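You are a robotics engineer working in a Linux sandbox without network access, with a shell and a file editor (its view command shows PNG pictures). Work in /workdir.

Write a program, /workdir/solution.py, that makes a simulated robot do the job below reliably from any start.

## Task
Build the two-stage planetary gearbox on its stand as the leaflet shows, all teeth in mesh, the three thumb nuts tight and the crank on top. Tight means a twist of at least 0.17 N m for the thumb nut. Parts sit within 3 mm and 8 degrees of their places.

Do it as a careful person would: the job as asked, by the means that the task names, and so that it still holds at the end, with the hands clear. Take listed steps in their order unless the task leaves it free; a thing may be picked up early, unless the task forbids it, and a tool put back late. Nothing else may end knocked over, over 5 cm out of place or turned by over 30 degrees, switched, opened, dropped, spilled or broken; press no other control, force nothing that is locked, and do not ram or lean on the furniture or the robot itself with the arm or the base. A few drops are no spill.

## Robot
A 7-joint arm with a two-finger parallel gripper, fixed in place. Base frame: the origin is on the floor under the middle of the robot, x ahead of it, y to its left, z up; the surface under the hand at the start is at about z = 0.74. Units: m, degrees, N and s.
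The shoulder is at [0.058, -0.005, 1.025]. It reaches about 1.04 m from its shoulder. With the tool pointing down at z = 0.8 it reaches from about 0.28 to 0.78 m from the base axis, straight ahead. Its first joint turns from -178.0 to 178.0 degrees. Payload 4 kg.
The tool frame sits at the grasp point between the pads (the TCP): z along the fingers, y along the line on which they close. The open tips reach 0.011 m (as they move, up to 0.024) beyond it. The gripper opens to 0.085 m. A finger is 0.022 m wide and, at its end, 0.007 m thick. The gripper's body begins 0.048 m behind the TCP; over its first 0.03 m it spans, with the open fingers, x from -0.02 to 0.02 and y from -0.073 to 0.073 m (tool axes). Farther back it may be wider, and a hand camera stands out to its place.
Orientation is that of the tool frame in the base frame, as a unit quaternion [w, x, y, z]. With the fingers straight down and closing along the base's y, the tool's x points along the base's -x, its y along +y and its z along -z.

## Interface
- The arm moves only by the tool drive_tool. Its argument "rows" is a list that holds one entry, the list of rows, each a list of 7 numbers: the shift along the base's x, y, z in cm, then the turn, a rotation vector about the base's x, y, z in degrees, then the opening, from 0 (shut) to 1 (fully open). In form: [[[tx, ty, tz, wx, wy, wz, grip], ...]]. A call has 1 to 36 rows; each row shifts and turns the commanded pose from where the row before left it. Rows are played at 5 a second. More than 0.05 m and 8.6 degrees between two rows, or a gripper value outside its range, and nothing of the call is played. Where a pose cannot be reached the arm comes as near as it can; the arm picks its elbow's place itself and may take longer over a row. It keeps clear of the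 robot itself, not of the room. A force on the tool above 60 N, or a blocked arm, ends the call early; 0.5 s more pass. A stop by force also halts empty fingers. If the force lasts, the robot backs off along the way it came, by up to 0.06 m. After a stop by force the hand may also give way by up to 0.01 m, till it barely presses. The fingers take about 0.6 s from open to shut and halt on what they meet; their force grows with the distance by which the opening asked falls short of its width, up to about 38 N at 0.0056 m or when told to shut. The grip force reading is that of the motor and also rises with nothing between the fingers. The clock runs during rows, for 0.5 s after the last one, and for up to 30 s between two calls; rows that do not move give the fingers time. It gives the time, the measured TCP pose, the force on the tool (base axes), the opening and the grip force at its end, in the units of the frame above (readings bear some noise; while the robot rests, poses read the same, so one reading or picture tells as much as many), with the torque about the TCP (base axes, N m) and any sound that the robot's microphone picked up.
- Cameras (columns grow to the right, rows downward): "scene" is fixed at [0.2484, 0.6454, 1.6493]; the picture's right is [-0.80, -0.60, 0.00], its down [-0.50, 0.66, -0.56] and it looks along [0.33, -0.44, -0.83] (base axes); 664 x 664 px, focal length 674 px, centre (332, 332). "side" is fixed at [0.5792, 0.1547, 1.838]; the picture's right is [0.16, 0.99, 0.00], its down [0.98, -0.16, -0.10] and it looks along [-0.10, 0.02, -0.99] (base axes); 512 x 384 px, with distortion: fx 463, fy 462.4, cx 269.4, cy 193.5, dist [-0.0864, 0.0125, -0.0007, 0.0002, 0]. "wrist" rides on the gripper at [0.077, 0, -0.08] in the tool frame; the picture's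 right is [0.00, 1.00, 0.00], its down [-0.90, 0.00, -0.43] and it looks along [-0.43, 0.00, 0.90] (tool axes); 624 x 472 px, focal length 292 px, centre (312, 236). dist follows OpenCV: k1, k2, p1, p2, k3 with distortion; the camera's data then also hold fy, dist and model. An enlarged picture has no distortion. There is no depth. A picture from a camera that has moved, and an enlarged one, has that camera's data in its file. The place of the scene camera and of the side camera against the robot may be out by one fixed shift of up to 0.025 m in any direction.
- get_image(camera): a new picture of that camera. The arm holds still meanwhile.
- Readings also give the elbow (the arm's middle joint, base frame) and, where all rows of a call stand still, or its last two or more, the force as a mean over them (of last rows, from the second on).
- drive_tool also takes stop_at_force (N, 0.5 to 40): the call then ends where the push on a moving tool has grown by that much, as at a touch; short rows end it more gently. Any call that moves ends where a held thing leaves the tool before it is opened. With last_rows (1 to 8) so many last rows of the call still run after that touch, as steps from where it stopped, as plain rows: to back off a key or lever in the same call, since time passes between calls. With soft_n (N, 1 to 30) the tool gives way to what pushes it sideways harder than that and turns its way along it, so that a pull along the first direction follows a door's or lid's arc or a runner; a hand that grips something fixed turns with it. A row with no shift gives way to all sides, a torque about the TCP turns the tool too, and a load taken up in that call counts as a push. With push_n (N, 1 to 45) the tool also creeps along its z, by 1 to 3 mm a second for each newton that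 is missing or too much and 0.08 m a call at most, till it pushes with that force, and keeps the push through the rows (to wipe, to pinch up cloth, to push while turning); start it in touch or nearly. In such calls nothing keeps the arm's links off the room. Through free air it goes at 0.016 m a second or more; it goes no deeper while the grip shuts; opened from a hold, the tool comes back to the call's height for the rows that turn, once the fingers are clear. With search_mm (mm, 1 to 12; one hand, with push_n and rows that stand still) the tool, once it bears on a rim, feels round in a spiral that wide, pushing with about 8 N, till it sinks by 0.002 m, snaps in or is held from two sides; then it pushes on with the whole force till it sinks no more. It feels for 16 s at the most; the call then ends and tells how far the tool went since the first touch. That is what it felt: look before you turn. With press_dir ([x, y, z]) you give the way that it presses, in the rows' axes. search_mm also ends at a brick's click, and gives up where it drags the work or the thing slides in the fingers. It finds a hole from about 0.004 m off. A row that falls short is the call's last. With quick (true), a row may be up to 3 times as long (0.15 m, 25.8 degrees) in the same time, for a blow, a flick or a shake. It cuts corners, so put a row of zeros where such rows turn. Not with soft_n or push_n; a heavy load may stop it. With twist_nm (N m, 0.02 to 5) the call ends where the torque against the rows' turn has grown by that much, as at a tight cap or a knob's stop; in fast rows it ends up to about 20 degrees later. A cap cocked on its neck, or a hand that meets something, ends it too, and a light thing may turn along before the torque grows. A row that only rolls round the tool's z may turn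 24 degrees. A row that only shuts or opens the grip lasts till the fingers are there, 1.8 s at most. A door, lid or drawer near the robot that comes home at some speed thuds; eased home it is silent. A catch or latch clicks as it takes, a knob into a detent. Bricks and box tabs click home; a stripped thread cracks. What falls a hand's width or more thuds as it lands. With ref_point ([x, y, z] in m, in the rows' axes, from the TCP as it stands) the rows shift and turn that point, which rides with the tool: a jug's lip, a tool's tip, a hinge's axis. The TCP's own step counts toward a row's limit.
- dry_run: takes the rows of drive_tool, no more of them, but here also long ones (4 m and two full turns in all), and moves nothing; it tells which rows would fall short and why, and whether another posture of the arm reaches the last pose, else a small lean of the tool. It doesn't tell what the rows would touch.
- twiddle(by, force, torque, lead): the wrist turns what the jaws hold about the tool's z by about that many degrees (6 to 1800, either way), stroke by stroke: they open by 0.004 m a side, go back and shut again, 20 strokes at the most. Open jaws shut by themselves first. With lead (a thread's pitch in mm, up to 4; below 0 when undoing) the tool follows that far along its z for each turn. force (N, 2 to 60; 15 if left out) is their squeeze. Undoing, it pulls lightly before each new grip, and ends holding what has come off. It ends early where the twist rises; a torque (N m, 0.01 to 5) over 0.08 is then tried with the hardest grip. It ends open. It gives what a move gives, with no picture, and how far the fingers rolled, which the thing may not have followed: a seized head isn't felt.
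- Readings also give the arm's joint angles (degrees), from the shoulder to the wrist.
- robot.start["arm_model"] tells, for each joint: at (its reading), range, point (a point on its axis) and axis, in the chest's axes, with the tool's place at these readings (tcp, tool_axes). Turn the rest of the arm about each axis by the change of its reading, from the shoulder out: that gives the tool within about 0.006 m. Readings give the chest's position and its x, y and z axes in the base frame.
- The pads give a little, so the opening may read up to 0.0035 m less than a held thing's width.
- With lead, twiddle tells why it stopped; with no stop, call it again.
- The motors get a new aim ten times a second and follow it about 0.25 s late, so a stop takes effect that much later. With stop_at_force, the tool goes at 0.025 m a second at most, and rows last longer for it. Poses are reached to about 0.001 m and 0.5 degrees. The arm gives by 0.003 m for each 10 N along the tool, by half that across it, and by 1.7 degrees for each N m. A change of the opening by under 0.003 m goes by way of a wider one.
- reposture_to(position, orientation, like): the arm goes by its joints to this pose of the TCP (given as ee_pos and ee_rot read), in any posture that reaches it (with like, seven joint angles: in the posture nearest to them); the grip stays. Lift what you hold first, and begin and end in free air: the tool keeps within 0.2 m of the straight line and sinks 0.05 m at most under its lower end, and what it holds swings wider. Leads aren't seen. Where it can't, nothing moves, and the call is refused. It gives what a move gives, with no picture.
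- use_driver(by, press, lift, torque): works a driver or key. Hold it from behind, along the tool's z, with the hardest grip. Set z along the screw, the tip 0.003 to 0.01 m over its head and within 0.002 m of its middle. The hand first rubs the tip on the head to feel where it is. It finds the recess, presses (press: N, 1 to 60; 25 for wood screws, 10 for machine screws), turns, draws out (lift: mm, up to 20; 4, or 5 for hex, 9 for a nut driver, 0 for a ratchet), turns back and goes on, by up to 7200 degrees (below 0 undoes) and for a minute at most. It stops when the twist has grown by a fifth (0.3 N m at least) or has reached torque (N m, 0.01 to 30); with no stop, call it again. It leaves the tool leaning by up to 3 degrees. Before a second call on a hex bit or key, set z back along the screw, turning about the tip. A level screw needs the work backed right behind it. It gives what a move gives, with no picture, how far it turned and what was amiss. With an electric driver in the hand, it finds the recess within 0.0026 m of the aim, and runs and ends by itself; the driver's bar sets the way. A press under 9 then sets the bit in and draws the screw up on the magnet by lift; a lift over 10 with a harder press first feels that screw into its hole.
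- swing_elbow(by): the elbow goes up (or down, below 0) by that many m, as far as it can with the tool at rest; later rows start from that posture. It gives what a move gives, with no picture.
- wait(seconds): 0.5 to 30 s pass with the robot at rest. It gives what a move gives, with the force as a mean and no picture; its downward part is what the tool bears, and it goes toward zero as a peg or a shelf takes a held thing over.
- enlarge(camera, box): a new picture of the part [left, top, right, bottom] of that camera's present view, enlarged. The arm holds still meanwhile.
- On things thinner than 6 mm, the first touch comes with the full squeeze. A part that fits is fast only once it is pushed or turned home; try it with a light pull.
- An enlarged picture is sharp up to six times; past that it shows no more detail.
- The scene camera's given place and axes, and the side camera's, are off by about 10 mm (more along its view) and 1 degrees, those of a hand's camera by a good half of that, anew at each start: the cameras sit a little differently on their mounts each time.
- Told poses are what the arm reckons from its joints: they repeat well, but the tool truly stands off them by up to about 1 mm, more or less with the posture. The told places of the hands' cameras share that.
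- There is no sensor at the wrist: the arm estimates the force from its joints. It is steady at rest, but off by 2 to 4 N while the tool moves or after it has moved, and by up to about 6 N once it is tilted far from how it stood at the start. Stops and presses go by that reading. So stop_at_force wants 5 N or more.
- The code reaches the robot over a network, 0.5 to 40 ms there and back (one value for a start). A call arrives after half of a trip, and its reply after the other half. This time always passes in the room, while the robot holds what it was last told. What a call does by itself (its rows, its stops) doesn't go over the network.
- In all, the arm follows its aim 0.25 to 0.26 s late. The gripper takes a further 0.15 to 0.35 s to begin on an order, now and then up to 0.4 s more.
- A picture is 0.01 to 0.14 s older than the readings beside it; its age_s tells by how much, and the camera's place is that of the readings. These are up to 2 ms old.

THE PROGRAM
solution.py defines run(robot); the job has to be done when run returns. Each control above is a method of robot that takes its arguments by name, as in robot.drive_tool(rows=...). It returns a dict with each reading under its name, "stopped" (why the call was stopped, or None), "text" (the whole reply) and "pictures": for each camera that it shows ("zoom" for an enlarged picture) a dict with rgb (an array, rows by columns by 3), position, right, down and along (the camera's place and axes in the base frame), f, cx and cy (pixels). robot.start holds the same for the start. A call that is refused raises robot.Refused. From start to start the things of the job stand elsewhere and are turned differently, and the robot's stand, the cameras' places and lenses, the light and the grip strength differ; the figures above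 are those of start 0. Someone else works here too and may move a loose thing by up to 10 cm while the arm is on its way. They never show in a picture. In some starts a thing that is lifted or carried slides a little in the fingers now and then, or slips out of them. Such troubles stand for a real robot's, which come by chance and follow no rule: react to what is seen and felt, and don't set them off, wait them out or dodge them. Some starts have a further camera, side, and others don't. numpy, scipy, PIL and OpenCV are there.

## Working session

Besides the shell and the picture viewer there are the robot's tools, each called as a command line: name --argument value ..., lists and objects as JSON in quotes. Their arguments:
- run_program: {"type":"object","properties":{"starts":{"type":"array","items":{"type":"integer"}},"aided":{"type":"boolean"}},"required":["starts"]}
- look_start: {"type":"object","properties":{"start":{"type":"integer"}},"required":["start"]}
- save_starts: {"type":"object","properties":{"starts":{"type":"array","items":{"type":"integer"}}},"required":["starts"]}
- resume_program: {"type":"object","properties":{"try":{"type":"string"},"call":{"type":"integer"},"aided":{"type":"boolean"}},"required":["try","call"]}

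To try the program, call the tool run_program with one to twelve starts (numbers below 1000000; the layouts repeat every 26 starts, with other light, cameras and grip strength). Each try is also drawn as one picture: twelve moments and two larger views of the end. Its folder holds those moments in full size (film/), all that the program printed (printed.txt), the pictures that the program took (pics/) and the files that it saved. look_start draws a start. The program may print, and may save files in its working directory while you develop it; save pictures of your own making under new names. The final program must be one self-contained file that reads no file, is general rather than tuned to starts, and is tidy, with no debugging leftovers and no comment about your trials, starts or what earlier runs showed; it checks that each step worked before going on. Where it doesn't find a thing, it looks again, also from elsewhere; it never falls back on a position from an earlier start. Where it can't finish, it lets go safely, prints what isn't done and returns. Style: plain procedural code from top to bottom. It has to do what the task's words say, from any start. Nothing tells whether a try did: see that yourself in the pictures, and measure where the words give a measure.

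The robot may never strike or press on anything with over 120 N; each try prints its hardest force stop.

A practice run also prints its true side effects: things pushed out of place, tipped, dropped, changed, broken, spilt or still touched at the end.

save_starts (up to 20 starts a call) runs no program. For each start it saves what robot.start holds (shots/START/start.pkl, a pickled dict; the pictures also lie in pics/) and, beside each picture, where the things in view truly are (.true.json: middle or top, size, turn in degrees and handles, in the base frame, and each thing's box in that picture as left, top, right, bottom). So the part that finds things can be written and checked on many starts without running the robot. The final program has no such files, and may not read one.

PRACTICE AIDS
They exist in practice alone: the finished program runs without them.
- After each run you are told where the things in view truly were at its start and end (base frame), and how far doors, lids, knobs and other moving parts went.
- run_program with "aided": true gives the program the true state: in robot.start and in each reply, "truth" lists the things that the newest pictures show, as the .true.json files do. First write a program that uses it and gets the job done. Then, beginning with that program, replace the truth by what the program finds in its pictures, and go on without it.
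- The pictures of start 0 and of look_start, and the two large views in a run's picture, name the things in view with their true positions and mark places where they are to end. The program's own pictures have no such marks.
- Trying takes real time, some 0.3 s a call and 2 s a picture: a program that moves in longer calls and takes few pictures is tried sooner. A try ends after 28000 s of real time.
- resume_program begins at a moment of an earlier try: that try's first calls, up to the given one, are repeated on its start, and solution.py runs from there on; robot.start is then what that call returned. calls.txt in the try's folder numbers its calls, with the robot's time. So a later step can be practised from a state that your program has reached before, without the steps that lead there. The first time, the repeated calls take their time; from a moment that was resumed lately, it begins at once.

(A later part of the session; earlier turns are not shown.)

```bash
cd /workdir; cat src/e_handle.py src/f_build.py src/w_run.py; cat src/dev.py dev.py 2>/dev/null
```

```text
# ---------------------------------------------------------------- taking parts up

# The width between the pads, and the height of the finger tips over the part's underside.
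GRIPS = {"planet": (15, 12.5), "sun": (14, 22.8), "spacer": (15, 6), "nut": (24.5, 5),
         "carrier": (14, 1.5), "ring": (14.6, 1.5), "crank": (26, 1.5)}
APPROACH = 60.0


def grip_places(kind):
    """Where the fingers may close on a part, as poses in its frame."""
    if kind == "carrier":
        return [chain(pose(yaw=a), pose(24.5, yaw=turn)) for a in STUDS for turn in (0, 180)]
    if kind == "ring":
        return [chain(pose(yaw=a + b), pose(49.7, yaw=turn)) for a in STUDS for b in (-30, 30) for turn in (-90, 90)]
    return [pose(yaw=a) for a in range(0, 360, {"sun": 60, "crank": 180}.get(kind, 15))]


def grip_pose(kind, place, tilt, offset):
    """The hand's pose in the part's frame; a tilted hand has the pads' lowest corner on the part."""
    gap, height = GRIPS[kind]
    corner = pose(offset - 11 * (1 - tilt / 45), 0, height, pitch=-tilt)
    return chain(place, corner, pose(11, 0, finger_tip(gap)))


def backed_off(where, distance):
    return chain(where, pose(z=distance))


def plan_grip(part):
    """The easiest way to take a part, upright if that is within reach and has room; or None."""
    kind, tree, options = part["kind"], obstacles(part), []
    for tilt in (0, 15, 25, 35, 45, 52):
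        for place in grip_places(kind):
            for offset in (0, -5, 5) if kind in ("spacer", "nut") and tilt == 0 else (0,):
                grip = grip_pose(kind, place, tilt, offset)
                goal = chain(part["pose"], grip)
                if all(usable(p) for p in (goal, backed_off(goal, APPROACH), shifted(goal, APPROACH * UP))):
                    effort = abs(roll(goal) - present_roll()) / 30 + abs(roll(goal)) / 30
                    options.append((tilt + 40 * (tilt > 0) + abs(offset) + effort, grip, goal, tilt))
    best = None
    for effort, grip, goal, tilt in sorted(options, key=lambda option: option[0]):
        if best and effort > best["cost"]:
            break
        track = [backed_off(goal, d) for d in (0, 7, 15, 25, 40, APPROACH)] + [shifted(goal, d * UP) for d in (20, 50)]
        for spare in (10, 6):
            room = clearance(tree, track, GRIPS[kind][0] + spare)
            cost = effort + 10 - spare + 3 * max(0, 7 - room) + 10 * max(0, 3 - room)
            if room > 0.5 and (not best or cost < best["cost"]):
                best = {"part": part, "grip": grip, "gap": GRIPS[kind][0] + spare, "cost": cost}
                best["tilt"] = tilt  # DEV
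                best["room"] = room  # DEV
    return best


def holding():
    """Whether the part is still between the fingers."""
    if arm["held"] and not -5 < width() - GRIPS[arm["held"]["kind"]][0] < 3:
        log("LOST", arm["held"]["kind"], width(), hand()[0])  # DEV
        arm["held"] = None
    return arm["held"] is not None


def forget(part):
    cell["loose"] = [p for p in cell["loose"] if p is not part]


def close_on(part, goal):
    """Lowers the open fingers around a part and shuts them; tells whether they hold it."""
    kind, opening = part["kind"], arm["opening"]
    stopped = move(backed_off(goal, models[kind]["height"] - GRIPS[kind][1] + 8), 15)
    if not (stopped or move(goal, 4, rest=0, stop_at_force=8)):
        log("   at grip", apply(inverse(goal), hand()[0]), turn_between(goal[1], hand()[1]))  # DEV
        where = chain(inverse(hand()), part["pose"])
        where[0][1] = apply(inverse(goal), part["pose"][0])[1]
        set_fingers(0)
        arm["held"] = {"kind": kind, "pose": where}
        log("   gripped", width(), arm["reading"]["contact_force"])  # DEV
        if holding():
            return True
        set_fingers(85 * opening)
    move(backed_off(goal, APPROACH), 15)
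    return False


def pick(plan):
    """Takes a close look at a part, grips it and lifts it."""
    part, kind = plan["part"], plan["part"]["kind"]
    arm["opening"] = plan["gap"] / 85
    if travel(backed_off(chain(part["pose"], plan["grip"]), APPROACH)):
        return False
    view = look(part["pose"][0] + 8 * UP, 2 * models[kind]["span"] + 36)
    score, seen = locate(view, kind, part["pose"], 8, 12, slack=(5, 5, 0.3, 0.05, 0.05, 10), rise=1)
    dev_fit("close", view, kind, seen, score)  # DEV
    log("   moved", seen[0] - part["pose"][0], "level", seen[0][2] - ground_level(seen[0]))  # DEV
    if score > 0.65:
        seen = hexagon_checked(view, seen) if kind == "sun" else seen
        shift = np.linalg.norm(seen[0] - part["pose"][0])
        turn = np.linalg.norm(turn_between(seen[1], part["pose"][1]))
        part["pose"] = pose(*seen[0], heading(seen[1]))
        if shift > 5 or turn > 15:
            return False
        if close_on(part, chain(part["pose"], plan["grip"])):
            forget(part)
            lift(APPROACH)
            if holding():
                return True
    forget(part)
    look_over(part["pose"][0])
    return False


def measure_held(view):
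    """Finds how the part sits between the fingers now: as it was gripped, unless it shows to have slid."""
    kind, before = arm["held"]["kind"], arm["held"]["pose"]
    view = seen_from(hand(), view)
    pads = 3 - finger_tip(width())
    tipped = [chain(pose(z=pads, pitch=a), pose(z=-pads), before) for a in spread(24, 4)]
    near = best_match(view, kind, [before], shift_grid(0.4, 3, 1.6), 0.4)[1]
    far = best_match(view, kind, tipped, shift_grid(0.8, 10, 1, 8), 0.8)[1]
    score, seen = max((refine(view, kind, guess, (5, 2, 5, 2, 5, 5), 1.2) for guess in (near, far)),
                      key=lambda fit: fit[0])
    log("   free", score, seen[0] - before[0], turn_between(before[1], seen[1]))  # DEV
    if abs(seen[0][2] - before[0][2]) < 1.5 and seen[1][:, 2] @ before[1][:, 2] > np.cos(np.radians(2.5)):
        score, seen = refine(view, kind, near, (1, 1, 0.15, 0.5, 0.5, 3), 0.8)
    dev_fit("held", view, kind, seen, score)  # DEV
    log("   in hand", seen[0] - before[0], turn_between(before[1], seen[1]))  # DEV
    if score > 0.5:
        arm["held"]["pose"] = seen


def sits_well():
    """Whether the held part is upright, at the right height and, if it is a nut, in the middle."""
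    kind, where = arm["held"]["kind"], arm["held"]["pose"]
    gap, height = GRIPS[kind]
    tips = apply(inverse(where), [0, 0, -finger_tip(gap)])
    return (np.linalg.norm(lean(where[1])) < 3 and -1.5 < tips[2] - height < 3
            and (kind != "nut" or np.hypot(*tips[:2]) < 2))


def hand_for(place):
    """The hand's pose that has the held part at this place."""
    return chain(place, inverse(arm["held"]["pose"]))


def best_turn(place, period, rise, tree):
    """Of the turns of a place that come to the same, the one that the hand reaches with most room."""
    gap, options = GRIPS[arm["held"]["kind"]][0] + 6, []
    for turn in np.arange(0, 360, period):
        goal = hand_for(turned(place, turn))
        if usable(goal, 5) and usable(shifted(goal, rise * UP), 5):
            room = clearance(tree, [shifted(goal, d * UP) for d in np.arange(0, rise, 8)], gap)
            effort = abs(roll(goal) - present_roll()) / 60 + abs(roll(goal)) / 60
            options.append((effort + 4 * max(0, 8 - room), room, turn))
    return min(options) if options else (np.inf, -np.inf, 0)


def let_go(rise):
    """Opens the fingers a little and draws them up."""
    set_fingers(GRIPS[arm["held"]["kind"]][0] + 6)
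    arm["held"] = None
    lift(rise)


def free_places(kind):
    """Places on the table, nearest first, where a part has room and the upright hand reaches it."""
    tree, size = obstacles(), models[kind]["span"]
    x, y = (g.ravel() for g in np.meshgrid(np.arange(-240, 80, 15.0), np.arange(-480, 480, 15.0)))
    points = apply(cell["stand"], np.c_[x, y, np.full(len(x), TABLE)])
    room = tree.query(points + 10 * UP)[0] - size
    points = [(np.linalg.norm(p - hand()[0]) + 15 * max(0, 35 - r), *p) for p, r in zip(points, room)
              if r > 8 and not on_plate(p) and cv2.pointPolygonTest(cell["field"], (p[0], p[1]), True) > size / 2
              and in_reach(pose(*(p + (APPROACH + 50) * UP)), 45)]
    return [pose(*p[1:]) for p in sorted(points)]


def set_aside():
    """Stands the held part on a free place of the table."""
    kind, tree = arm["held"]["kind"], obstacles()
    for place in free_places(kind)[:60]:
        _, room, turn = best_turn(place, 20, APPROACH, tree)
        if room > 7:
            place = turned(place, turn)
            break
    else:
        return False
    log("set aside at", apply(inverse(cell["stand"]), place[0]))  # DEV
    if travel(shifted(hand_for(place), 30 * UP)) or not holding():
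        return False
    measure_held(look(in_hand()[0]["pose"][0] + 8 * UP, 2 * models[kind]["span"] + 30))
    move(shifted(hand_for(place), 7 * UP), 15, rest=0)
    move(shifted(hand_for(place), -0.5 * UP), 2, rest=0, stop_at_force=6)
    if not holding():
        return False
    cell["loose"].append({"kind": kind, "pose": place})
    let_go(APPROACH)
    return True


def fetch(kind):
    """Gets a part of this kind into the upright hand; one that is out of its reach is first brought nearer."""
    for _ in range(8):
        plans = [plan for plan in (plan_grip(p) for p in cell["loose"] if p["kind"] == kind) if plan]
        if not plans:
            cell["loose"] = [p for p in cell["loose"] if p["kind"] != kind]
            if not survey(lambda: any(p["kind"] == kind for p in cell["loose"])):
                return False
            continue
        plan = min(plans, key=lambda option: option["cost"])
        log("PICK", kind, apply(inverse(cell["stand"]), plan["part"]["pose"][0]), "tilt", plan["tilt"], "gap", plan["gap"], "room", plan["room"], "cost", plan["cost"])  # DEV
        if pick(plan):
            if sits_well():
                return True
            set_aside()
    return False


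# ---------------------------------------------------------------- building

NUT_TRAVEL = 7.0        # from the start of the thread to the ring
NUT_TORQUE = 0.4        # N m, with a margin for the wrist's rough estimate


def leaflet_steps():
    """Each part in the leaflet's order: its place in the stand frame, the tip it goes over and its symmetry."""
    def step(kind, radius, angle, z, yaw, tip, period):
        return {"kind": kind, "tip": tip, "period": period, "place": pose(*(rot_z(angle)[:2, 0] * radius), z, yaw)}

    steps = []
    for carrier, ring, sun in ((0, 8, 7.5), (29, 37.8, 37.35)):
        steps.append(step("carrier", 0, 0, carrier, 60, AXLE_TIP, 120))
        steps.append(step("ring", 0, 0, ring, 0, STUD_TIP, 120))
        steps += [step("planet", PIN_CIRCLE, a + 60, carrier + 7.5, 15, carrier + PIN_TIP, 30) for a in STUDS]
        steps.append(step("sun", 0, 0, sun, 0, AXLE_TIP, 60))
        steps += [step("nut" if carrier else "spacer", STUD_CIRCLE, a, ring + 9.8, 0, STUD_TIP, 15) for a in STUDS]
    return steps + [step("crank", 0, 0, 58.85, -90, AXLE_TIP, 360)]


def last_built(kind):
    return next((p for p in reversed(cell["built"]) if p["kind"] == kind), None)


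def turned_by(part):
    """How far a built part is turned from the leaflet's picture."""
    step = part["step"]
    return wrap(heading(part["pose"][1]) - heading(cell["stand"][1] @ step["place"][1]), step["period"])


def anchor(view):
    """Shifts a view so that it shows the stand at its known place; gives the arm's error in this posture."""
    others = cell["built"] + in_hand()
    score, seen = locate(view, "stand", cell["stand"], 2.5, 0, others, (2, 2, 0.5, 0.02, 0.02, 0.1))
    dev_fit("base", view, "stand", seen, score, others)  # DEV
    error = seen[0] - cell["stand"][0] if score > 0.6 else np.zeros(3)
    log("   stand off", error)  # DEV
    view["pose"] = shifted(view["pose"], -error)
    return error


def all_but(part):
    return [p for p in cell["built"] if p is not part] + in_hand() + [{"kind": "stand", "pose": cell["stand"]}]


def follow(view, part):
    """Updates the pose of a built part that has play, if enough of it shows."""
    kind, others = part["kind"], all_but(part)
    if len(visible_edges(view, models[kind], part["pose"], others)[0]) > 100:
        score, seen = locate(view, kind, part["pose"], 1.5, 4, others, (1, 1, 0.15, 0.3, 0.3, 3))
        dev_fit("follow", view, kind, seen, score, others)  # DEV
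        if score > 0.65:
            part["pose"] = hexagon_checked(view, seen) if kind == "sun" else seen


def seat(step):
    """Where a part has to go as things stand now, and by how much it has to be turned to mesh."""
    place, kind, phase = chain(cell["stand"], step["place"]), step["kind"], 0.0
    carrier, sun = last_built("carrier"), last_built("sun")
    if kind == "planet":
        pins = apply(carrier["pose"], [(*rot_z(a)[:2, 0] * PIN_CIRCLE, PIN_TIP - 4) for a in STUDS])
        place[0][:2] = pins[np.linalg.norm(pins - place[0], axis=1).argmin(), :2]
        phase = wrap(-2 * turned_by(carrier), 30)
    elif kind == "sun":
        phase = wrap(4 * turned_by(carrier), 60)
    elif kind in ("carrier", "crank") and sun:
        phase = turned_by(sun)
    return place, phase


def thread_on(step):
    """Lowers the held part over its pin and onto its place; a nut only as far as its thread."""
    kind = step["kind"]
    place = seat(step)[0]
    entry = step["tip"] - step["place"][0][2]
    depth, force = (NUT_TRAVEL - 1, 6) if kind == "nut" else (0, 12)
    above = max(AXLE_TIP + 14 - step["place"][0][2], entry + 25)
    _, room, turn = best_turn(place, step["period"], above, obstacles())
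    goal = hand_for(turned(place, turn))
    log("PLACE", kind, "room", room, "roll", roll(goal), "heading", wrap(heading(goal[1]) - heading(cell["stand"][1])))  # DEV
    if np.isinf(room) or travel(shifted(goal, above * UP)):
        return False
    for x, y, twist in ((0, 0, 0), (0, 0, 0), (1, 0, 9), (-0.5, 0.9, -9), (-0.5, -0.9, 15)):
        if holding() and abs(hand()[0][2] - goal[0][2] - entry - 25) > 3:
            move(shifted(goal, (entry + 25) * UP), 12)
        if not holding():
            return False
        view = look(place[0] + (entry + 15) * UP, 170 if kind == "ring" else 120)
        measure_held(view)
        if not sits_well():
            break
        error = anchor(view)
        if kind in ("planet", "sun"):
            follow(view, last_built("carrier"))
        place, phase = seat(step)
        place = turned(shifted(place, error + [x, y, 0]), turn)
        phase += 0 if kind == "ring" else twist
        goal = hand_for(turned(place, phase))
        move(shifted(goal, (entry + 3) * UP), 12)
        log("   above", hand()[0] - goal[0], turn_between(goal[1], hand()[1]), "phase", phase, arm["reading"]["contact_force"])  # DEV
        if not (holding() and move(shifted(goal, (entry - 5) * UP), 2, rest=0, stop_at_force=force)) and holding():
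            move(shifted(goal, depth * UP), 1 if kind == "nut" else 3, rest=0, stop_at_force=force)
        log("   down", hand()[0] - goal[0], turn_between(goal[1], hand()[1]), arm["reading"]["contact_force"], arm["reading"]["ft_torque"])  # DEV
        if holding() and hand()[0][2] - goal[0][2] < depth + 2.5:
            if kind in ("sun", "carrier", "crank") and abs(phase) > 1.5:
                move(hand_for(place), rest=0, swing=3, twist_nm=0.3)
            return holding()
    lift(goal[0][2] + above - hand()[0][2])
    return False


def height_over_seat(view, part):
    """How high above its place a part on its pin shows to be; infinite if it doesn't show there."""
    kind, others = part["kind"], all_but(part)
    place = chain(cell["stand"], part["step"]["place"])[0]
    guess = pose(*part["pose"][0][:2], place[2] + 9, heading(part["pose"][1]))
    guesses = [turned(guess, a) for a in spread({"nut": 12, "spacer": 0, "ring": 0}.get(kind, 6), 3)]
    found = best_match(view, kind, guesses, shift_grid(0.6, 1.2, 1.2, 11), 0.6, others)[1]
    score, seen = refine(view, kind, found, (1, 1, 2, 0.5, 0.5, 5), 1.0, others)
    dev_fit("built", view, kind, seen, score, others)  # DEV
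    log("SEATED", kind, score, apply(inverse(cell["stand"]), seen[0]) - part["step"]["place"][0], "lean", np.linalg.norm(lean(seen[1])))  # DEV
    if score < 0.6:
        return np.inf
    part["pose"] = seen
    return seen[0][2] - place[2]


def screw_down(part):
    """Turns a nut down its stud until it is tight."""
    arm["held"] = None
    for _ in range(8):
        stopped = call("twiddle", by=1800, lead=1.0, torque=NUT_TORQUE)["stopped"]
        arm.update(aim=hand(), opening=width() / 85)
        view = look(part["pose"][0] + 8 * UP, 100)
        error = anchor(view)
        height = height_over_seat(view, part)
        if np.isinf(height):
            return False
        stud = chain(cell["stand"], part["step"]["place"])[0] + error
        move(pose(*(stud + (height + GRIPS["nut"][1] + finger_tip(GRIPS["nut"][0])) * UP), heading(hand()[1])), 5)
        if stopped and height < 2.5:
            dev_torque(part)  # DEV
            return True
    return False


def install(step):
    """Fetches a part, fits it and looks whether it sits; tries anew if it doesn't."""
    kind = step["kind"]
    for _ in range(6):
        if not (holding() or fetch(kind)):
            return False
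        if not thread_on(step):
            if holding():
                set_aside()
            continue
        part, grip = dict(in_hand()[0], step=step), inverse(arm["held"]["pose"])
        cell["built"].append(part)
        clear = max(45, AXLE_TIP + 12 - step["place"][0][2] - GRIPS[kind][1])
        if kind == "nut":
            tight = screw_down(part)
            lift(clear)
            return tight
        let_go(clear)
        view = look(part["pose"][0] + 8 * UP, 170 if kind == "ring" else 120)
        anchor(view)
        height = height_over_seat(view, part)
        if height < 3.5:
            part["pose"][0][2] -= height
            follow(view, last_built("carrier") if kind == "planet" else part)
            log("   turned", turned_by(part), turned_by(last_built("carrier")))  # DEV
            return True
        cell["built"].pop()
        if np.isfinite(height) and close_on(part, chain(part["pose"], grip)):
            lift(AXLE_TIP + 14 - step["place"][0][2], 6)
    return False


# ---------------------------------------------------------------- the job

def prepare():
    """Finds the stand, the leaflet and the parts."""
    if not (find_stand() and (calibrate() or calibrate())):
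        return False
    find_leaflet()
    survey(lambda: all(count(kind) >= needed for kind, needed in NEEDED.items()))
    log("survey", {k: count(k) for k in NEEDED})  # DEV
    corners = apply(cell["stand"], [(x, y, 0) for x in (-90, 90) for y in (-105, 105)])
    places = [*corners, *(part["pose"][0] for part in cell["loose"])]
    cell["field"] = cv2.convexHull(np.float32(places)[:, :2].copy())
    dev_checkpoint("survey")  # DEV
    return True


def withdraw():
    """Puts down what the hand still holds, and takes the hand clear of the work."""
    if holding():
        set_aside()
    travel(chain(cell["stand"], pose(-120, 0, 220, -90)))


def run(robot):
    models.update({kind: make_model(solids) for kind, solids in shapes().items()})
    cell.update(loose=[], built=[])
    steps = leaflet_steps()
    if RESUME:  # DEV
        dev_restore(robot, RESUME)  # DEV
        steps = steps[len(cell["built"]):]  # DEV
    else:  # DEV
        start_arm(robot)
    if RESUME or prepare():
        while steps and install(steps[0]):
            dev_checkpoint(steps[0]["kind"])  # DEV
            steps.pop(0)
        withdraw()
    print("Not done: " + ", ".join(step["kind"] for step in steps) if steps else "The gearbox is built.")

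import os, pickle, sys, time, traceback, base64
np.set_printoptions(precision=2, suppress=True, linewidth=220)
DEV = {"calls": 0, "views": 0, "log": None, "t0": time.time()}
def log(*a):
    if DEV["log"] is None: DEV["log"] = open("log.txt", "w")
    t = arm.get("reading", {}).get("time_s", 0)
    print(f"[{DEV['calls']} {t}]", *[round(float(x), 2) if isinstance(x, (float, np.floating)) else x for x in a], file=DEV["log"], flush=True)
def dev_call(control, arguments, reply):
    DEV["calls"] += 1
    extra = [l for l in reply["text"].split("\n") if l.split(":")[0] not in ("time_s", "ee_pos", "ee_rot", "contact_force", "ft_torque", "width", "gripper_force", "joint angles", "elbow", "chest position", "chest axes", "joints allow a turn about the tool's z of") and not l.startswith("mean force")]
    if control not in ("enlarge", "get_image") and (reply["stopped"] or extra):
        log("   !", control, {k: v for k, v in arguments.items() if k != "rows"}, " | ".join(extra)[:400], reply.get("ee_pos"), reply.get("contact_force"), reply.get("width"))
    if "ee_pos" in reply:
        with open("trace.txt", "a") as f: print(DEV["calls"], control, reply["time_s"], reply["ee_pos"], reply["ee_rot"], reply["contact_force"], reply["ft_torque"], reply["width"], reply["joint angles"], file=f)
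def dev_view(view, picture):
    DEV["views"] += 1; view["n"] = DEV["calls"]
    pickle.dump({"pic": {k: v for k, v in picture.items() if k != "rgb"}, "arm": {k: (v if k != "lens" else {"f": v["f"], "centre": v["centre"]}) for k, v in arm.items() if k not in ("robot", "reading")},
                 "reading": {k: v for k, v in arm["reading"].items() if k != "pictures"}, "cell": cell}, open(f"v{DEV['calls']:04d}.pkl", "wb"))
def draw(view, items):
    im = np.ascontiguousarray(np.clip(view["rgb"], 0, 255).astype(np.uint8)[:, :, ::-1])
    for kind, where, others in items:
        pts, _ = visible_edges(view, models[kind], where, others)
        for u in project(view, apply(where, pts)): cv2.circle(im, tuple(int(v) for v in u * 16), 8, (0, 255, 0), -1, cv2.LINE_AA, 4)
    return im
def dev_fit(tag, view, kind, where, score, others=(), quiet=False):
    if quiet and score < 0.5: return
    im = draw(view, [(kind, where, others)])
    cv2.putText(im, f"{view.get('n')} {tag} {kind} {score:.2f}", (5, 18), 0, 0.6, (255, 0, 255), 2)
    DEV["fits"] = DEV.get("fits", 0) + 1
    cv2.imwrite(f"f{view.get('n', 0):04d}_{DEV['fits']}_{tag}_{kind}.jpg", im, [1, 85])
    log("  fit", tag, kind, score, where[0], "yaw", heading(where[1]), "lean", lean(where[1])[:2])
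def dev_checkpoint(tag):
    pickle.dump({"arm": {k: v for k, v in arm.items() if k not in ("robot", "reading", "lens")}, "lens": {"f": arm["lens"]["f"], "centre": arm["lens"]["centre"]}, "cell": cell, "calls": DEV["calls"]}, open(f"ck{DEV['calls']:04d}.pkl", "wb"))
    log("CHECKPOINT", tag, "real", round(time.time() - DEV["t0"]), "cpu", round(time.process_time()))
def dev_restore(robot, blob):
    d = pickle.loads(base64.b64decode(blob))
    arm.update(d["arm"], robot=robot, reading=robot.start, lens=dict(d["lens"], rgb=np.zeros((472, 624, 3), np.float32)))
    cell.update(d["cell"]); DEV["calls"] = d["calls"]

def dev_torque(part):
    if sum(p["kind"] == "nut" for p in cell["built"]) < 3 or not TORQUE_TEST: return
    def yaw():
        view = look(part["pose"][0] + 12 * UP, 45)
        part["pose"] = locate(view, "nut", part["pose"], 1.5, 12, (), (0.3, 0.3, 2, 0.3, 0.3, 8), 2)[1]
        return round(heading(part["pose"][1]), 1)
    for nm in (0.25, 0.4, 0.55, 0.7):
        y0 = yaw(); h = heading(hand()[1]); set_fingers(0)
        s = move(turned(arm["aim"], -24), rest=0, swing=2, twist_nm=nm)
        t = arm["reading"]["ft_torque"][2]; h1 = heading(hand()[1]); set_fingers(34)
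        log("TORQUE", nm, bool(s), "hand", h1 - h, "nut", yaw() - y0, "reading", t)
TORQUE_TEST = True
```

```bash
cd /workdir; grep TORQUE runs/011_start{0,3,5}/log.txt; grep -c 'LOST' runs/011_start*/log.txt; grep -v 'fit spot\|fit cal\|travel' runs/011_start2/log.txt | cut -c1-170 | sed -n '1,110p'
```

```text
runs/011_start0/log.txt:[430 1254.8] TORQUE 0.25 True hand -0.16 nut 0.0 reading -0.09
runs/011_start0/log.txt:[435 1262.2] TORQUE 0.4 False hand -23.67 nut -0.9 reading -0.01
runs/011_start0/log.txt:[440 1269.5] TORQUE 0.55 False hand -23.97 nut -0.9 reading 0.02
runs/011_start0/log.txt:[449 1312.9] TORQUE 0.7 False hand -24.14 nut 1.4 reading -0.05
runs/011_start3/log.txt:[393 1154.7] TORQUE 0.25 True hand -0.16 nut 0.0 reading 0.1
runs/011_start3/log.txt:[398 1159.2] TORQUE 0.4 True hand -2.04 nut -0.3 reading 0.09
runs/011_start3/log.txt:[403 1166.4] TORQUE 0.55 False hand -23.4 nut -1.0 reading 0.07
runs/011_start3/log.txt:[408 1173.9] TORQUE 0.7 False hand -23.42 nut -1.1 reading 0.27
runs/011_start5/log.txt:[436 1187.6] TORQUE 0.25 True hand -1.23 nut -0.1 reading -0.18
runs/011_start5/log.txt:[441 1192.5] TORQUE 0.4 True hand -3.7 nut -0.7 reading -0.12
runs/011_start5/log.txt:[446 1199.5] TORQUE 0.55 False hand -23.84 nut -0.9 reading 0.02
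runs/011_start5/log.txt:[451 1206.6] TORQUE 0.7 False hand 336.21 nut -0.9 reading 0.13
runs/011_start0/log.txt:1
runs/011_start1/log.txt:0
runs/011_start2/log.txt:2
runs/011_start3/log.txt:1
runs/011_start4/log.txt:0
runs/011_start5/log.txt:0
[2 4.0]   fit stand stand 0.88 [607.26 168.01 761.48] yaw -0.78 lean [-0.34  0.38]
[18 29.5] calibration [ 4.7   0.75 -1.5   0.49  0.81 -0.66  8.52  1.75  1.08  0.96] median 0.32 [615.77 169.76 762.56] 0.18
[20 34.4]   fit leaflet leaflet 1.0 [743.19 139.02 741.77] yaw -1.6 lean [-0.   -0.75]
[36 66.9] survey {'carrier': 2, 'ring': 2, 'planet': 6, 'sun': 2, 'spacer': 3, 'nut': 3, 'crank': 1}
[36 66.9] CHECKPOINT survey real 112 cpu 27
[36 66.9] PICK carrier [-149.59 -252.15  -22.88] tilt 0 gap 24 room 21.65 cost 1.18
[38 74.1]   fit close carrier 0.96 [466.08 -82.21 739.4 ] yaw -18.05 lean [0.   0.01]
[38 74.1]    moved [-0.91  0.65 -0.29] level -0.26
[40 78.0]    at grip [-0.    0.42 -0.08] [ 0.1  -0.13 -0.01]
[41 79.5]    gripped 13.9 [0.0, -0.2, 0.1]
[42 81.4] PLACE carrier room -0.09 roll 41.68 heading 59.99
[46 86.5]    free 0.9 [-0.96 -1.31  0.57] [-0.18  0.09  0.08]
[46 86.5]   fit held carrier 0.9 [-26.01  -1.25 -25.5 ] yaw 0.12 lean [-0.18  0.27]
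[46 86.5]    in hand [-1.47 -1.25  0.06] [-0.04  0.18  0.12]
[46 86.5]   fit base stand 0.94 [615.8  169.74 762.58] yaw 0.2 lean [0. 0.]
[46 86.5]    stand off [ 0.02 -0.02  0.02]
[47 88.2]    above [-0.4   0.23 73.49] [-0.17 -0.06  0.04] phase 0.0 [-1.1, 1.9, 1.1]
[49 95.0]    down [-0.8  -0.17 -0.31] [-0.27 -0.11  0.04] [-1.3, 0.6, 1.7] [-0.11, -0.19, 0.06]
[52 98.7]   fit base stand 0.96 [615.94 169.68 762.57] yaw 0.18 lean [-0. -0.]
[52 98.7]    stand off [ 0.16 -0.08  0.01]
[52 98.7]   fit built carrier 0.96 [616.12 170.27 763.08] yaw 60.21 lean [ 0.01 -0.04]
[52 98.7] SEATED carrier 0.96 [0.35 0.51 0.52] lean 0.04
[52 98.7]   fit follow carrier 0.96 [616.   170.07 762.6 ] yaw 60.23 lean [-0.04 -0.02]
[52 98.7]    turned 0.05 0.05
[52 98.7] CHECKPOINT carrier real 148 cpu 28
[52 98.7] PICK ring [   6.27 -231.57  -22.77] tilt 0 gap 24.6 room 31.0 cost 1.38
[56 104.5]   fit close ring 0.92 [622.58 -61.83 740.3 ] yaw -4.3 lean [-0.01 -0.01]
[56 104.5]    moved [-0.19 -0.04  0.51] level 0.64
[58 108.2]    at grip [ 0.36 -0.18  0.43] [ 0.    0.11 -0.05]
[59 109.7]    gripped 15.0 [0.4, 2.0, 2.2]
[60 111.6] PLACE ring room -5.09 roll -12.03 heading -0.05
[64 117.1]    free 0.9 [ 0.45 -0.56 -0.31] [-0.12 -0.05  0.02]
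[64 117.1]   fit held ring 0.9 [  0.15  49.03 -26.21] yaw 0.09 lean [-0.24 -0.13]
[64 117.1]    in hand [ 0.51 -0.67 -0.11] [-0.25 -0.02  0.04]
[64 117.1]   fit base stand 0.95 [615.93 169.85 762.67] yaw 0.19 lean [-0.  0.]
[64 117.1]    stand off [0.16 0.09 0.11]
[65 118.9]    above [ 0.28 -0.6  55.53] [ 0.1  -0.25  0.25] phase 0.0 [-0.8, 2.3, 0.1]
[67 124.5]    down [0.18 0.3  1.13] [-0.01 -0.13 -0.32] [-0.9, 0.5, 2.4] [-0.15, -0.1, 0.18]
[70 127.9]   fit base stand 0.91 [615.89 170.02 762.98] yaw 0.2 lean [-0.  0.]
[70 127.9]    stand off [0.11 0.26 0.42]
[70 127.9]   fit built ring 0.94 [615.65 169.79 771.02] yaw 0.48 lean [-0.04 -0.08]
[70 127.9] SEATED ring 0.94 [-0.12  0.03  0.46] lean 0.09
[70 127.9]   fit follow ring 0.93 [615.53 169.91 770.66] yaw 0.48 lean [ 0.05 -0.  ]
[70 127.9]    turned 0.3 0.05
[70 127.9] CHECKPOINT ring real 184 cpu 31
[70 127.9] PICK planet [ -46.13 -472.75  -23.08] tilt 0 gap 25 room 41.72 cost 0.4
[72 131.5]   fit close planet 0.89 [ 570.66 -302.87  739.62] yaw -11.13 lean [-0.  0.]
[72 131.5]    moved [-0.47  0.26  0.14] level -0.04
[74 134.8]    at grip [-0.05  0.57  0.31] [-0.25 -0.03  0.01]
[75 136.3]    gripped 14.3 [-0.3, 0.5, 1.8]
[76 138.2] PLACE planet room 3.17 roll 26.2 heading 45.01
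[81 147.6]    free 0.61 [-0.47 -0.73  0.57] [0.35 0.82 0.15]
[81 147.6]   fit held planet 0.61 [ -0.72  -0.79 -36.95] yaw 30.24 lean [0.25 0.34]
[81 147.6]    in hand [-0.66 -0.79  0.03] [0.08 0.15 0.25]
[81 147.6]   fit base stand 0.91 [615.84 169.96 762.69] yaw 0.19 lean [-0.01 -0.  ]
[81 147.6]    stand off [0.06 0.2  0.14]
[81 147.6]   fit follow carrier 0.87 [615.92 170.09 762.62] yaw 60.35 lean [-0.08  0.03]
[82 149.5]    above [-0.32  0.28 19.45] [ 0.22  0.04 -0.19] phase -0.33 [-0.8, -0.1, 0.9]
[84 152.7]    down [ 0.38 -0.62  0.15] [ 0.01 -0.05 -0.3 ] [0.5, -1.1, 1.5] [-0.24, -0.14, 0.18]
[87 156.1]   fit base stand 0.93 [615.72 169.79 762.65] yaw 0.18 lean [-0.  0.]
[87 156.1]    stand off [-0.05  0.03  0.09]
[87 156.1]   fit built planet 0.82 [631.19 195.3  770.38] yaw 82.22 lean [-0.13  0.06]
[87 156.1] SEATED planet 0.82 [ 0.5  -0.49  0.32] lean 0.14
[87 156.1]   fit follow carrier 0.95 [615.79 169.87 762.65] yaw 58.97 lean [0.   0.01]
[87 156.1]    turned 7.04 -1.21
[87 156.1] CHECKPOINT planet real 218 cpu 34
[87 156.1] PICK planet [-133.3   286.2   -23.13] tilt 0 gap 25 room 41.67 cost 0.85
[89 159.2]   fit close planet 0.86 [481.56 455.58 739.15] yaw -7.86 lean [-0. -0.]
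[89 159.2]    moved [-0.01  0.05 -0.28] level -0.51
[91 162.5]    at grip [-0.27  0.37 -0.21] [0.1  0.05 0.07]
[92 164.0]    gripped 14.3 [0.7, 0.0, 1.6]
[93 165.9] PLACE planet room 2.82 roll -32.67 heading -14.93
[98 172.6]    free 0.92 [ 1.36 -0.31  0.28] [-0.02 -0.63 -0.38]
[98 172.6]   fit held planet 0.91 [  1.37  -0.31 -36.4 ] yaw -60.4 lean [-0.15 -0.35]
[98 172.6]    in hand [ 1.13 -0.31  0.05] [-0.05 -0.41 -0.33]
[98 172.6]   fit base stand 0.86 [615.95 169.89 762.66] yaw 0.18 lean [-0.  0.]
[98 172.6]    stand off [0.17 0.13 0.1 ]
[98 172.6]   fit follow carrier 0.95 [615.84 169.94 762.69] yaw 58.97 lean [-0.06  0.05]
[99 174.5]    above [ 0.34 -0.37 19.43] [ 0.14 -0.12 -0.39] phase 2.41 [-0.8, 0.8, 0.5]
[101 177.7]    down [ 0.34 -0.17  0.03] [-0.06  0.13 -0.05] [-0.4, 0.7, 0.8] [-0.06, -0.08, 0.2]
[104 181.3]   fit base stand 0.86 [616.02 169.86 762.62] yaw 0.18 lean [-0.  0.]
[104 181.3]    stand off [0.25 0.1  0.06]
[104 181.3]   fit built planet 0.87 [586.69 170.27 771.07] yaw -73.03 lean [-0.03  0.09]
[104 181.3] SEATED planet 0.87 [0.92 0.6  1.01] lean 0.1
[104 181.3]   fit follow carrier 0.96 [616.16 169.91 762.73] yaw 59.22 lean [-0.11  0.06]
[104 181.3]    turned 1.79 -0.96
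[104 181.3] CHECKPOINT planet real 245 cpu 35
[104 181.3] PICK planet [ 135.68 -303.87  -23.27] tilt 0 gap 25 room 15.24 cost 2.58
[107 185.8]   fit close planet 0.89 [ 752.42 -134.14  739.73] yaw -4.63 lean [-0.  0.]
[107 185.8]    moved [ 0.01 -0.46  0.44] level 0.07
[109 189.1]    at grip [0.34 0.59 0.61] [ 0.1  -0.06 -0.05]
[110 190.6]    gripped 0.0 [0.3, 0.2, 2.1]
[110 190.6] LOST planet 0.0 [ 753.1 -134.2  777. ]
[114 196.5] PICK planet [ 142.16 -382.35  -23.2 ] tilt 15 gap 25 room 25.77 cost 55.46
[116 199.3]   fit close planet 0.9 [ 759.24 -212.09  739.4 ] yaw 10.13 lean [-0. -0.]
[116 199.3]    moved [0.1  0.05 0.04] level -0.26
[118 202.6]    at grip [ 0.04 -0.15 -0.31] [ 0.19 -0.31 -0.19]
[119 204.1]    gripped 14.3 [0.4, -0.4, 2.2]
[120 206.0] set aside at [  75.  -375.   -22.9]
[122 207.6]    free 0.89 [ 0.11 -0.58 -0.99] [-0.71  0.06  0.18]
[122 207.6]   fit held planet 0.84 [ -6.75  -0.55 -37.91] yaw 15.2 lean [-0.62 15.62]
[122 207.6]    in hand [ 0.64 -0.55 -0.12] [-0.4   0.32  0.04]
[126 214.0] PICK planet [  75.  -375.   -22.9] tilt 0 gap 25 room 41.89 cost 0.12
[128 215.6]   fit close planet 0.91 [ 692.18 -204.63  739.76] yaw 0.34 lean [-0. -0.]
[128 215.6]    moved [0.22 0.37 0.1 ] level 0.1
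[130 218.9]    at grip [0.06 0.25 0.27] [ 0.    0.   -0.04]
[131 220.4]    gripped 14.3 [-0.6, -0.7, 2.1]
[132 222.3] PLACE planet room 2.86 roll -73.98 heading -60.04
[135 227.3]    free 0.88 [-0.48  1.38 -0.1 ] [0.88 0.04 0.36]
[135 227.3]   fit held planet 0.87 [ -0.46   1.23 -36.94] yaw 15.77 lean [0.34 0.03]
```

```bash
cd /workdir; grep -v 'fit spot\|fit cal\|travel\|fit base\|stand off\|   free\|fit held\|at grip\|fit built' runs/011_start2/log.txt | cut -c1-200 | sed -n '75,220p'
```

```text
[138 232.2]    down [0.03 0.11 1.15] [-0.14  0.05 -0.14] [-0.2, 1.0, 3.4] [-0.27, 0.2, 0.11]
[141 235.6] SEATED planet 0.82 [ 0.04 -0.2   0.2 ] lean 0.07
[141 235.6]   fit follow carrier 0.9 [616.09 169.49 762.78] yaw 59.62 lean [-0.09  0.07]
[141 235.6]    turned 3.56 -0.56
[141 235.6] CHECKPOINT planet real 305 cpu 40
[141 235.6] PICK sun [ -87.   -351.84  -23.24] tilt 0 gap 24 room 51.81 cost 2.45
[143 238.7]   fit close sun 0.92 [ 529.86 -182.68  740.49] yaw 1.23 lean [0.01 0.  ]
[143 238.7]    moved [-0.02 -0.33  1.17] level 0.83
[146 243.5]    gripped 13.9 [-0.6, 1.5, 1.0]
[147 245.4] PLACE sun room 5.62 roll -16.73 heading 0.11
[148 245.4]    ! drive_tool {} stopped in row 15: the held thing left the tool; the commanded pose is now the measured one [0.6141, 0.1633, 0.9044] [0.9, 0.8, -0.5] 0.0
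[148 249.0] LOST sun 0.0 [614.1 163.3 904.4]
[148 249.0] PICK sun [-125.13   24.96  -23.1 ] tilt 0 gap 24 room 21.38 cost 1.98
[150 250.8]   fit close sun 0.88 [490.6  194.33 740.01] yaw -14.75 lean [0. 0.]
[150 250.8]    moved [0.03 0.01 0.55] level 0.35
[153 255.6]    gripped 13.9 [0.0, -0.8, 1.6]
[154 257.5] PLACE sun room 5.73 roll -17.19 heading -0.32
[158 261.5]    in hand [-0.62 -0.85 -0.02] [-0.63  0.13  0.01]
[158 261.5]   fit follow carrier 0.87 [616.15 169.47 762.77] yaw 59.55 lean [-0.06  0.05]
[159 263.5]    above [-0.23  0.16 65.98] [-0.19 -0.07  0.03] phase -2.52 [-1.7, -1.1, 0.8]
[161 265.2]    ! drive_tool {'stop_at_force': 12} stopped in row 19: the force on the tool changed by as much as was asked; the commanded pose now lies on the row's line, as far along as the tool got 
[161 269.6]    down [ 0.27  0.46 14.98] [-0.19 -0.07  0.03] [-1.5, 0.2, 1.1] [-0.1, -0.28, 0.25]
[163 271.9]    in hand [-0.11  0.21 -0.04] [-0.11  0.27 -0.5 ]
[163 271.9]   fit follow carrier 0.82 [615.8  169.26 762.76] yaw 56.95 lean [-0.08  0.02]
[164 273.9]    above [-0.04 -0.1  66.06] [-0.23  0.05  0.26] phase -12.91 [0.3, -0.4, 1.0]
[166 275.6]    ! drive_tool {'stop_at_force': 12} stopped in row 20: the force on the tool changed by as much as was asked; the commanded pose now lies on the row's line, as far along as the tool got 
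[166 280.1]    down [ 0.16  0.1  11.66] [ 0.09 -0.22  0.26] [0.5, -2.0, 1.2] [0.14, 0.09, 0.19]
[168 282.4]    in hand [ 0.27 -0.03 -0.04] [0.25 0.03 0.11]
[168 282.4]   fit follow carrier 0.81 [615.69 169.3  762.76] yaw 56.49 lean [-0.1 -0. ]
[169 284.4]    above [ 0.29 -0.53 65.27] [-0.12  0.24 -0.22] phase -5.76 [-1.8, 0.0, 0.1]
[171 285.9]    ! drive_tool {'stop_at_force': 12} stopped in row 20: the force on the tool changed by as much as was asked; the commanded pose now lies on the row's line, as far along as the tool got 
[171 290.3]    down [-0.61  0.07 12.57] [ 0.32 -0.12 -0.22] [-2.1, 2.0, 2.3] [-0.44, -0.36, 0.13]
[173 292.6]    in hand [-0.72  0.17 -0.06] [ 0.07  0.84 -0.62]
[173 292.6]   fit follow carrier 0.8 [615.67 169.25 762.75] yaw 56.52 lean [-0.14 -0.02]
[174 294.9]    above [ 0.61 -0.15 65.3 ] [-0.23  0.11 -0.08] phase -23.64 [-0.1, 0.8, 0.2]
[176 296.4]    ! drive_tool {'stop_at_force': 12} stopped in row 19: the force on the tool changed by as much as was asked; the commanded pose now lies on the row's line, as far along as the tool got 
[176 300.6]    down [ 0.41 -0.85 15.3 ] [-0.35  0.14 -0.08] [0.8, -0.4, 1.8] [0.06, 0.15, 0.06]
[178 302.9]    in hand [ 0.61 -0.19  0.01] [-0.45 -0.43  0.06]
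[178 302.9]   fit follow carrier 0.78 [616.01 169.27 762.75] yaw 55.67 lean [-0.11 -0.06]
[179 305.1]    above [-0.33  0.13 65.36] [0.29 0.29 0.07] phase -3.06 [-0.9, 2.1, 1.3]
[181 306.6]    ! drive_tool {'stop_at_force': 12} stopped in row 21: the force on the tool changed by as much as was asked; the commanded pose now lies on the row's line, as far along as the tool got 
[181 311.3]    down [ 0.37  1.63 10.76] [ 0.17 -0.5  -0.28] [2.7, 1.2, 1.6] [0.14, -0.06, 0.2]
[182 313.4] set aside at [-165.    15.   -22.9]
[185 317.0]    in hand [0.6  0.08 0.14] [ 1.3  -2.9   0.01]
[189 323.4] PICK sun [-165.    15.   -22.9] tilt 0 gap 24 room 38.4 cost 0.19
[191 324.3]   fit close sun 0.9 [451.06 184.15 740.42] yaw 20.09 lean [-0.    0.01]
[191 324.3]    moved [ 0.34 -0.09  0.76] level 0.76
[194 329.3]    gripped 13.9 [0.3, -0.1, 0.4]
[195 331.2] PLACE sun room 5.82 roll -16.71 heading 0.06
[199 335.3]    in hand [ 0.16 -0.78 -0.07] [-0.33  0.26 -0.04]
[199 335.3]   fit follow carrier 0.83 [615.98 169.22 762.75] yaw 55.57 lean [-0.12 -0.08]
[200 337.5]    above [ 0.15  0.17 66.3 ] [0.05 0.19 0.23] phase -18.45 [-0.2, 1.0, 1.3]
[202 339.2]    ! drive_tool {'stop_at_force': 12} stopped in row 20: the force on the tool changed by as much as was asked; the commanded pose now lies on the row's line, as far along as the tool got 
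[202 343.8]    down [ 0.75 -0.43 10.9 ] [ 0.03  0.08 -0.24] [1.5, 1.3, 0.7] [-0.33, 0.22, 0.22]
[204 346.1]    in hand [0.4  0.02 0.01] [-0.72 -0.77  0.01]
[204 346.1]   fit follow carrier 0.76 [615.33 169.36 762.74] yaw 55.64 lean [-0.14 -0.11]
[205 348.1]    above [-0.64  0.29 65.51] [ 0.16 -0.36 -0.07] phase -18.16 [-1.4, -1.2, 3.1]
[207 349.6]    ! drive_tool {'stop_at_force': 12} stopped in row 21: the force on the tool changed by as much as was asked; the commanded pose now lies on the row's line, as far along as the tool got 
[207 354.4]    down [0.16 0.29 8.71] [-0.25 -0.06  0.05] [-1.1, -0.8, 2.6] [-0.14, -0.29, 0.11]
[209 356.7]    in hand [ 0.5   0.07 -0.02] [-0.62 -0.44 -0.12]
[209 356.7]   fit follow carrier 0.75 [615.46 169.28 762.74] yaw 55.81 lean [-0.14 -0.09]
[210 358.6]    above [-0.53  0.14 65.5 ] [ 0.19  0.09 -0.16] phase -8.5 [-1.1, 1.1, 2.0]
[212 360.1]    ! drive_tool {'stop_at_force': 12} stopped in row 21: the force on the tool changed by as much as was asked; the commanded pose now lies on the row's line, as far along as the tool got 
[212 364.8]    down [-0.23  0.44 10.4 ] [ 0.19  0.09 -0.28] [-2.9, 0.8, 1.8] [-0.18, -0.29, 0.22]
[214 367.1]    in hand [-0.56 -0.38 -0.03] [-0.09  0.19  0.13]
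[214 367.1]   fit follow carrier 0.85 [615.44 169.3  762.73] yaw 55.64 lean [-0.16 -0.1 ]
[215 369.3]    above [ 0.2  -0.89 64.79] [-0.29  0.21  0.19] phase -27.17 [-0.9, 0.9, 1.9]
[217 370.8]    ! drive_tool {'stop_at_force': 12} stopped in row 21: the force on the tool changed by as much as was asked; the commanded pose now lies on the row's line, as far along as the tool got 
[217 375.4]    down [ 0.3  -0.99 10.49] [-0.17 -0.29  0.29] [1.7, -2.3, 2.0] [-0.11, -0.21, 0.3]
[219 377.7]    in hand [0.92 0.02 0.01] [-0.6  -0.71 -0.01]
[219 377.7]   fit follow carrier 0.75 [615.4  169.36 762.73] yaw 55.75 lean [-0.17 -0.11]
[220 380.1]    above [ 0.36  0.72 65.39] [-0.01  0.08 -0.31] phase -2.73 [0.1, 0.9, 2.5]
[222 381.6]    ! drive_tool {'stop_at_force': 12} stopped in row 21: the force on the tool changed by as much as was asked; the commanded pose now lies on the row's line, as far along as the tool got 
[222 386.3]    down [ 0.76  0.92 10.49] [ 0.33 -0.04 -0.32] [-1.0, 2.7, 2.4] [-0.26, -0.14, 0.38]
[223 388.4] set aside at [   0.  -165.   -22.9]
[226 392.0]    in hand [-0.07  0.54 -0.08] [ 1.39 -1.02  0.38]
[230 398.4] PICK sun [   0.  -165.   -22.9] tilt 0 gap 24 room 38.92 cost 0.71
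[232 399.3]   fit close sun 0.89 [616.47   4.64 739.37] yaw -20.16 lean [-0. -0.]
[232 399.3]    moved [ 0.18 -0.12 -0.29] level -0.29
[235 404.3]    gripped 13.9 [-2.1, 0.8, 2.1]
[236 406.2] PLACE sun room 5.69 roll -17.03 heading -0.23
[240 410.2]    in hand [-0.23 -0.85  0.01] [-0.11 -0.11  0.17]
[240 410.2]   fit follow carrier 0.87 [615.43 169.26 762.73] yaw 56.0 lean [-0.19 -0.15]
[241 412.4]    above [-0.06 -0.21 65.63] [ 0.33 -0.03 -0.2 ] phase -16.71 [-1.0, 0.0, 1.8]
[243 413.9]    ! drive_tool {'stop_at_force': 12} stopped in row 21: the force on the tool changed by as much as was asked; the commanded pose now lies on the row's line, as far along as the tool got 
[243 418.6]    down [-0.66 -0.31  9.43] [0.25 0.21 0.38] [-0.5, 1.8, 0.8] [-0.32, 0.07, 0.14]
[245 420.9]    in hand [ 0.28  0.51 -0.01] [-0.56  0.09 -0.3 ]
[245 420.9]   fit follow carrier 0.77 [615.43 169.28 762.73] yaw 55.89 lean [-0.22 -0.15]
[246 422.8]    above [ 0.12  0.21 65.43] [-0.36 -0.22  0.16] phase -17.15 [-0.5, 0.0, 0.7]
[248 424.3]    ! drive_tool {'stop_at_force': 12} stopped in row 21: the force on the tool changed by as much as was asked; the commanded pose now lies on the row's line, as far along as the tool got 
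[248 429.1]    down [0.22 0.61 7.63] [0.03 0.07 0.05] [-0.3, 0.5, 2.5] [-0.1, 0.03, 0.1]
[250 431.4]    in hand [-0.05 -0.14 -0.04] [-0.15  0.45 -0.04]
[250 431.4]   fit follow carrier 0.76 [615.4  169.3  762.72] yaw 55.87 lean [-0.22 -0.13]
[251 433.4]    above [ 0.52 -0.51 65.15] [-0.02 -0.2  -0.14] phase -8.23 [-0.4, 0.0, 0.4]
[253 434.9]    ! drive_tool {'stop_at_force': 12} stopped in row 21: the force on the tool changed by as much as was asked; the commanded pose now lies on the row's line, as far along as the tool got 
[253 439.5]    down [-0.28  0.29  9.25] [-0.01 -0.08 -0.26] [-1.7, -0.4, 2.1] [0.02, 0.05, 0.11]
[255 441.9]    in hand [-0.75 -0.07 -0.01] [0.04 0.29 0.08]
[255 441.9]   fit follow carrier 0.83 [615.42 169.26 762.72] yaw 55.29 lean [-0.25 -0.13]
[256 444.0]    above [-0.07  0.31 65.39] [-0.1   0.12  0.21] phase -28.58 [-0.8, 0.1, 1.5]
[258 445.5]    ! drive_tool {'stop_at_force': 12} stopped in row 21: the force on the tool changed by as much as was asked; the commanded pose now lies on the row's line, as far along as the tool got 
[258 450.1]    down [-0.17 -0.49 10.39] [-0.1   0.11  0.32] [-0.3, 0.2, 2.6] [-0.28, 0.01, 0.17]
[260 452.4]    in hand [-0.02  0.33  0.02] [-0.27  0.07 -0.13]
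[260 452.4]   fit follow carrier 0.73 [615.57 169.32 762.72] yaw 55.36 lean [-0.27 -0.14]
[261 454.7]    above [-0.13  0.31 65.28] [-0.13  0.03 -0.45] phase -4.3 [0.5, 0.8, 2.5]
[263 456.2]    ! drive_tool {'stop_at_force': 12} stopped in row 21: the force on the tool changed by as much as was asked; the commanded pose now lies on the row's line, as far along as the tool got 
[263 460.9]    down [ 0.27  1.41 10.28] [-0.01  0.14  0.01] [-0.4, 1.8, 2.9] [-0.33, 0.0, 0.24]
[264 463.0] set aside at [   0.  -165.   -22.9]
[267 466.7]    in hand [ 0.55 -0.12  0.  ] [ 0.59 -0.19  0.13]
[271 473.0] PICK sun [   0.  -165.   -22.9] tilt 0 gap 24 room 38.92 cost 0.68
[273 474.4]   fit close sun 0.89 [615.83   4.28 739.66] yaw -20.15 lean [-0.  0.]
[273 474.4]    moved [-0.47 -0.48  0.  ] level 0.0
[276 479.4]    gripped 13.9 [-1.6, 1.1, 4.7]
[277 481.4] PLACE sun room 5.44 roll -17.06 heading -0.0
[281 485.6]    in hand [ 0.25 -0.6  -0.01] [-0.7  -0.   -0.08]
[281 485.6]   fit follow carrier 0.86 [615.6  169.25 762.72] yaw 55.36 lean [-0.28 -0.16]
[282 487.7]    above [ 0.6  -0.2  65.33] [-0.19  0.27  0.02] phase -19.27 [-0.3, 1.1, 1.3]
[284 489.2]    ! drive_tool {'stop_at_force': 12} stopped in row 21: the force on the tool changed by as much as was asked; the commanded pose now lies on the row's line, as far along as the tool got 
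[284 493.9]    down [ 0.3  -0.1   9.93] [-0.08  0.25  0.02] [-1.0, -0.3, 0.4] [-0.16, -0.06, 0.1]
[286 496.2]    in hand [-0.36  0.48  0.02] [-0.61 -0.31 -0.16]
[286 496.2]   fit follow carrier 0.76 [615.49 169.23 762.72] yaw 55.6 lean [-0.29 -0.12]
[287 498.2]    above [-0.34 -0.45 65.86] [-0.09 -0.07 -0.15] phase -18.33 [-0.3, 0.4, 2.9]
[289 499.9]    ! drive_tool {'stop_at_force': 12} stopped in row 21: the force on the tool changed by as much as was asked; the commanded pose now lies on the row's line, as far along as the tool got 
[289 504.5]    down [-0.14  0.45 10.06] [-0.07  0.04 -0.15] [1.1, -0.8, 2.3] [0.11, 0.24, 0.19]
[291 506.8]    in hand [ 0.37 -0.25  0.  ] [0.11 0.25 0.38]
[291 506.8]   fit follow carrier 0.73 [615.44 169.26 762.72] yaw 55.44 lean [-0.31 -0.11]
[292 508.8]    above [-0.48 -0.22 65.74] [-0.19 -0.25  0.18] phase -9.96 [-1.1, 0.1, 1.5]
[294 510.5]    ! drive_tool {'stop_at_force': 12} stopped in row 21: the force on the tool changed by as much as was asked; the commanded pose now lies on the row's line, as far along as the tool got 
[294 515.1]    down [-0.58  0.58  9.94] [-0.05 -0.03  0.18] [-2.9, 2.8, 3.8] [-0.34, -0.31, 0.23]
[296 517.5]    in hand [-0.74 -0.13 -0.05] [ 0.26  0.75 -0.01]
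[296 517.5]   fit follow carrier 0.78 [615.43 169.36 762.72] yaw 54.71 lean [-0.31 -0.14]
[297 519.8]    above [-0.07 -1.17 65.02] [ 0.15 -0.21 -0.01] phase -30.87 [-1.0, 0.7, 0.9]
[299 521.3]    ! drive_tool {'stop_at_force': 12} stopped in row 20: the force on the tool changed by as much as was asked; the commanded pose now lies on the row's line, as far along as the tool got 
[299 525.9]    down [ 0.13 -0.57 10.22] [ 0.01 -0.29 -0.01] [-0.4, 0.1, 3.1] [-0.34, -0.1, 0.32]
[301 528.2]    in hand [ 0.57 -0.34 -2.36] [-1.55 -0.69 -0.1 ]
[301 528.2]   fit follow carrier 0.72 [615.53 169.3  762.72] yaw 55.07 lean [-0.32 -0.16]
[302 530.5]    above [ 0.18 -0.1  65.79] [-0.07  0.18 -0.2 ] phase -5.44 [-1.4, 0.3, 0.8]
[304 532.3]    ! drive_tool {'stop_at_force': 12} stopped in row 21: the force on the tool changed by as much as was asked; the commanded pose now lies on the row's line, as far along as the tool got 
[304 537.0]    down [ 1.08  1.4  10.39] [ 0.37 -0.19 -0.2 ] [2.4, 3.7, 2.7] [-0.18, -0.08, 0.24]
[305 539.1] set aside at [   0.  -165.   -22.9]
[308 542.9]    in hand [ 0.89  0.91 -0.37] [ 2.22 -2.31  0.03]
[312 549.4] PICK sun [   0.  -165.   -22.9] tilt 0 gap 24 room 38.92 cost 0.7
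[314 550.8]   fit close sun 0.8 [615.49   4.68 738.15] yaw -19.99 lean [-0. -0.]
[314 550.8]    moved [-0.81 -0.08 -1.51] level -1.51
[317 555.9]    gripped 13.9 [-1.9, -0.1, 4.6]
[318 557.8] PLACE sun room 5.43 roll -16.51 heading 0.07
[322 561.9]    in hand [-0.58 -0.82 -0.02] [0.13 0.34 0.12]
```

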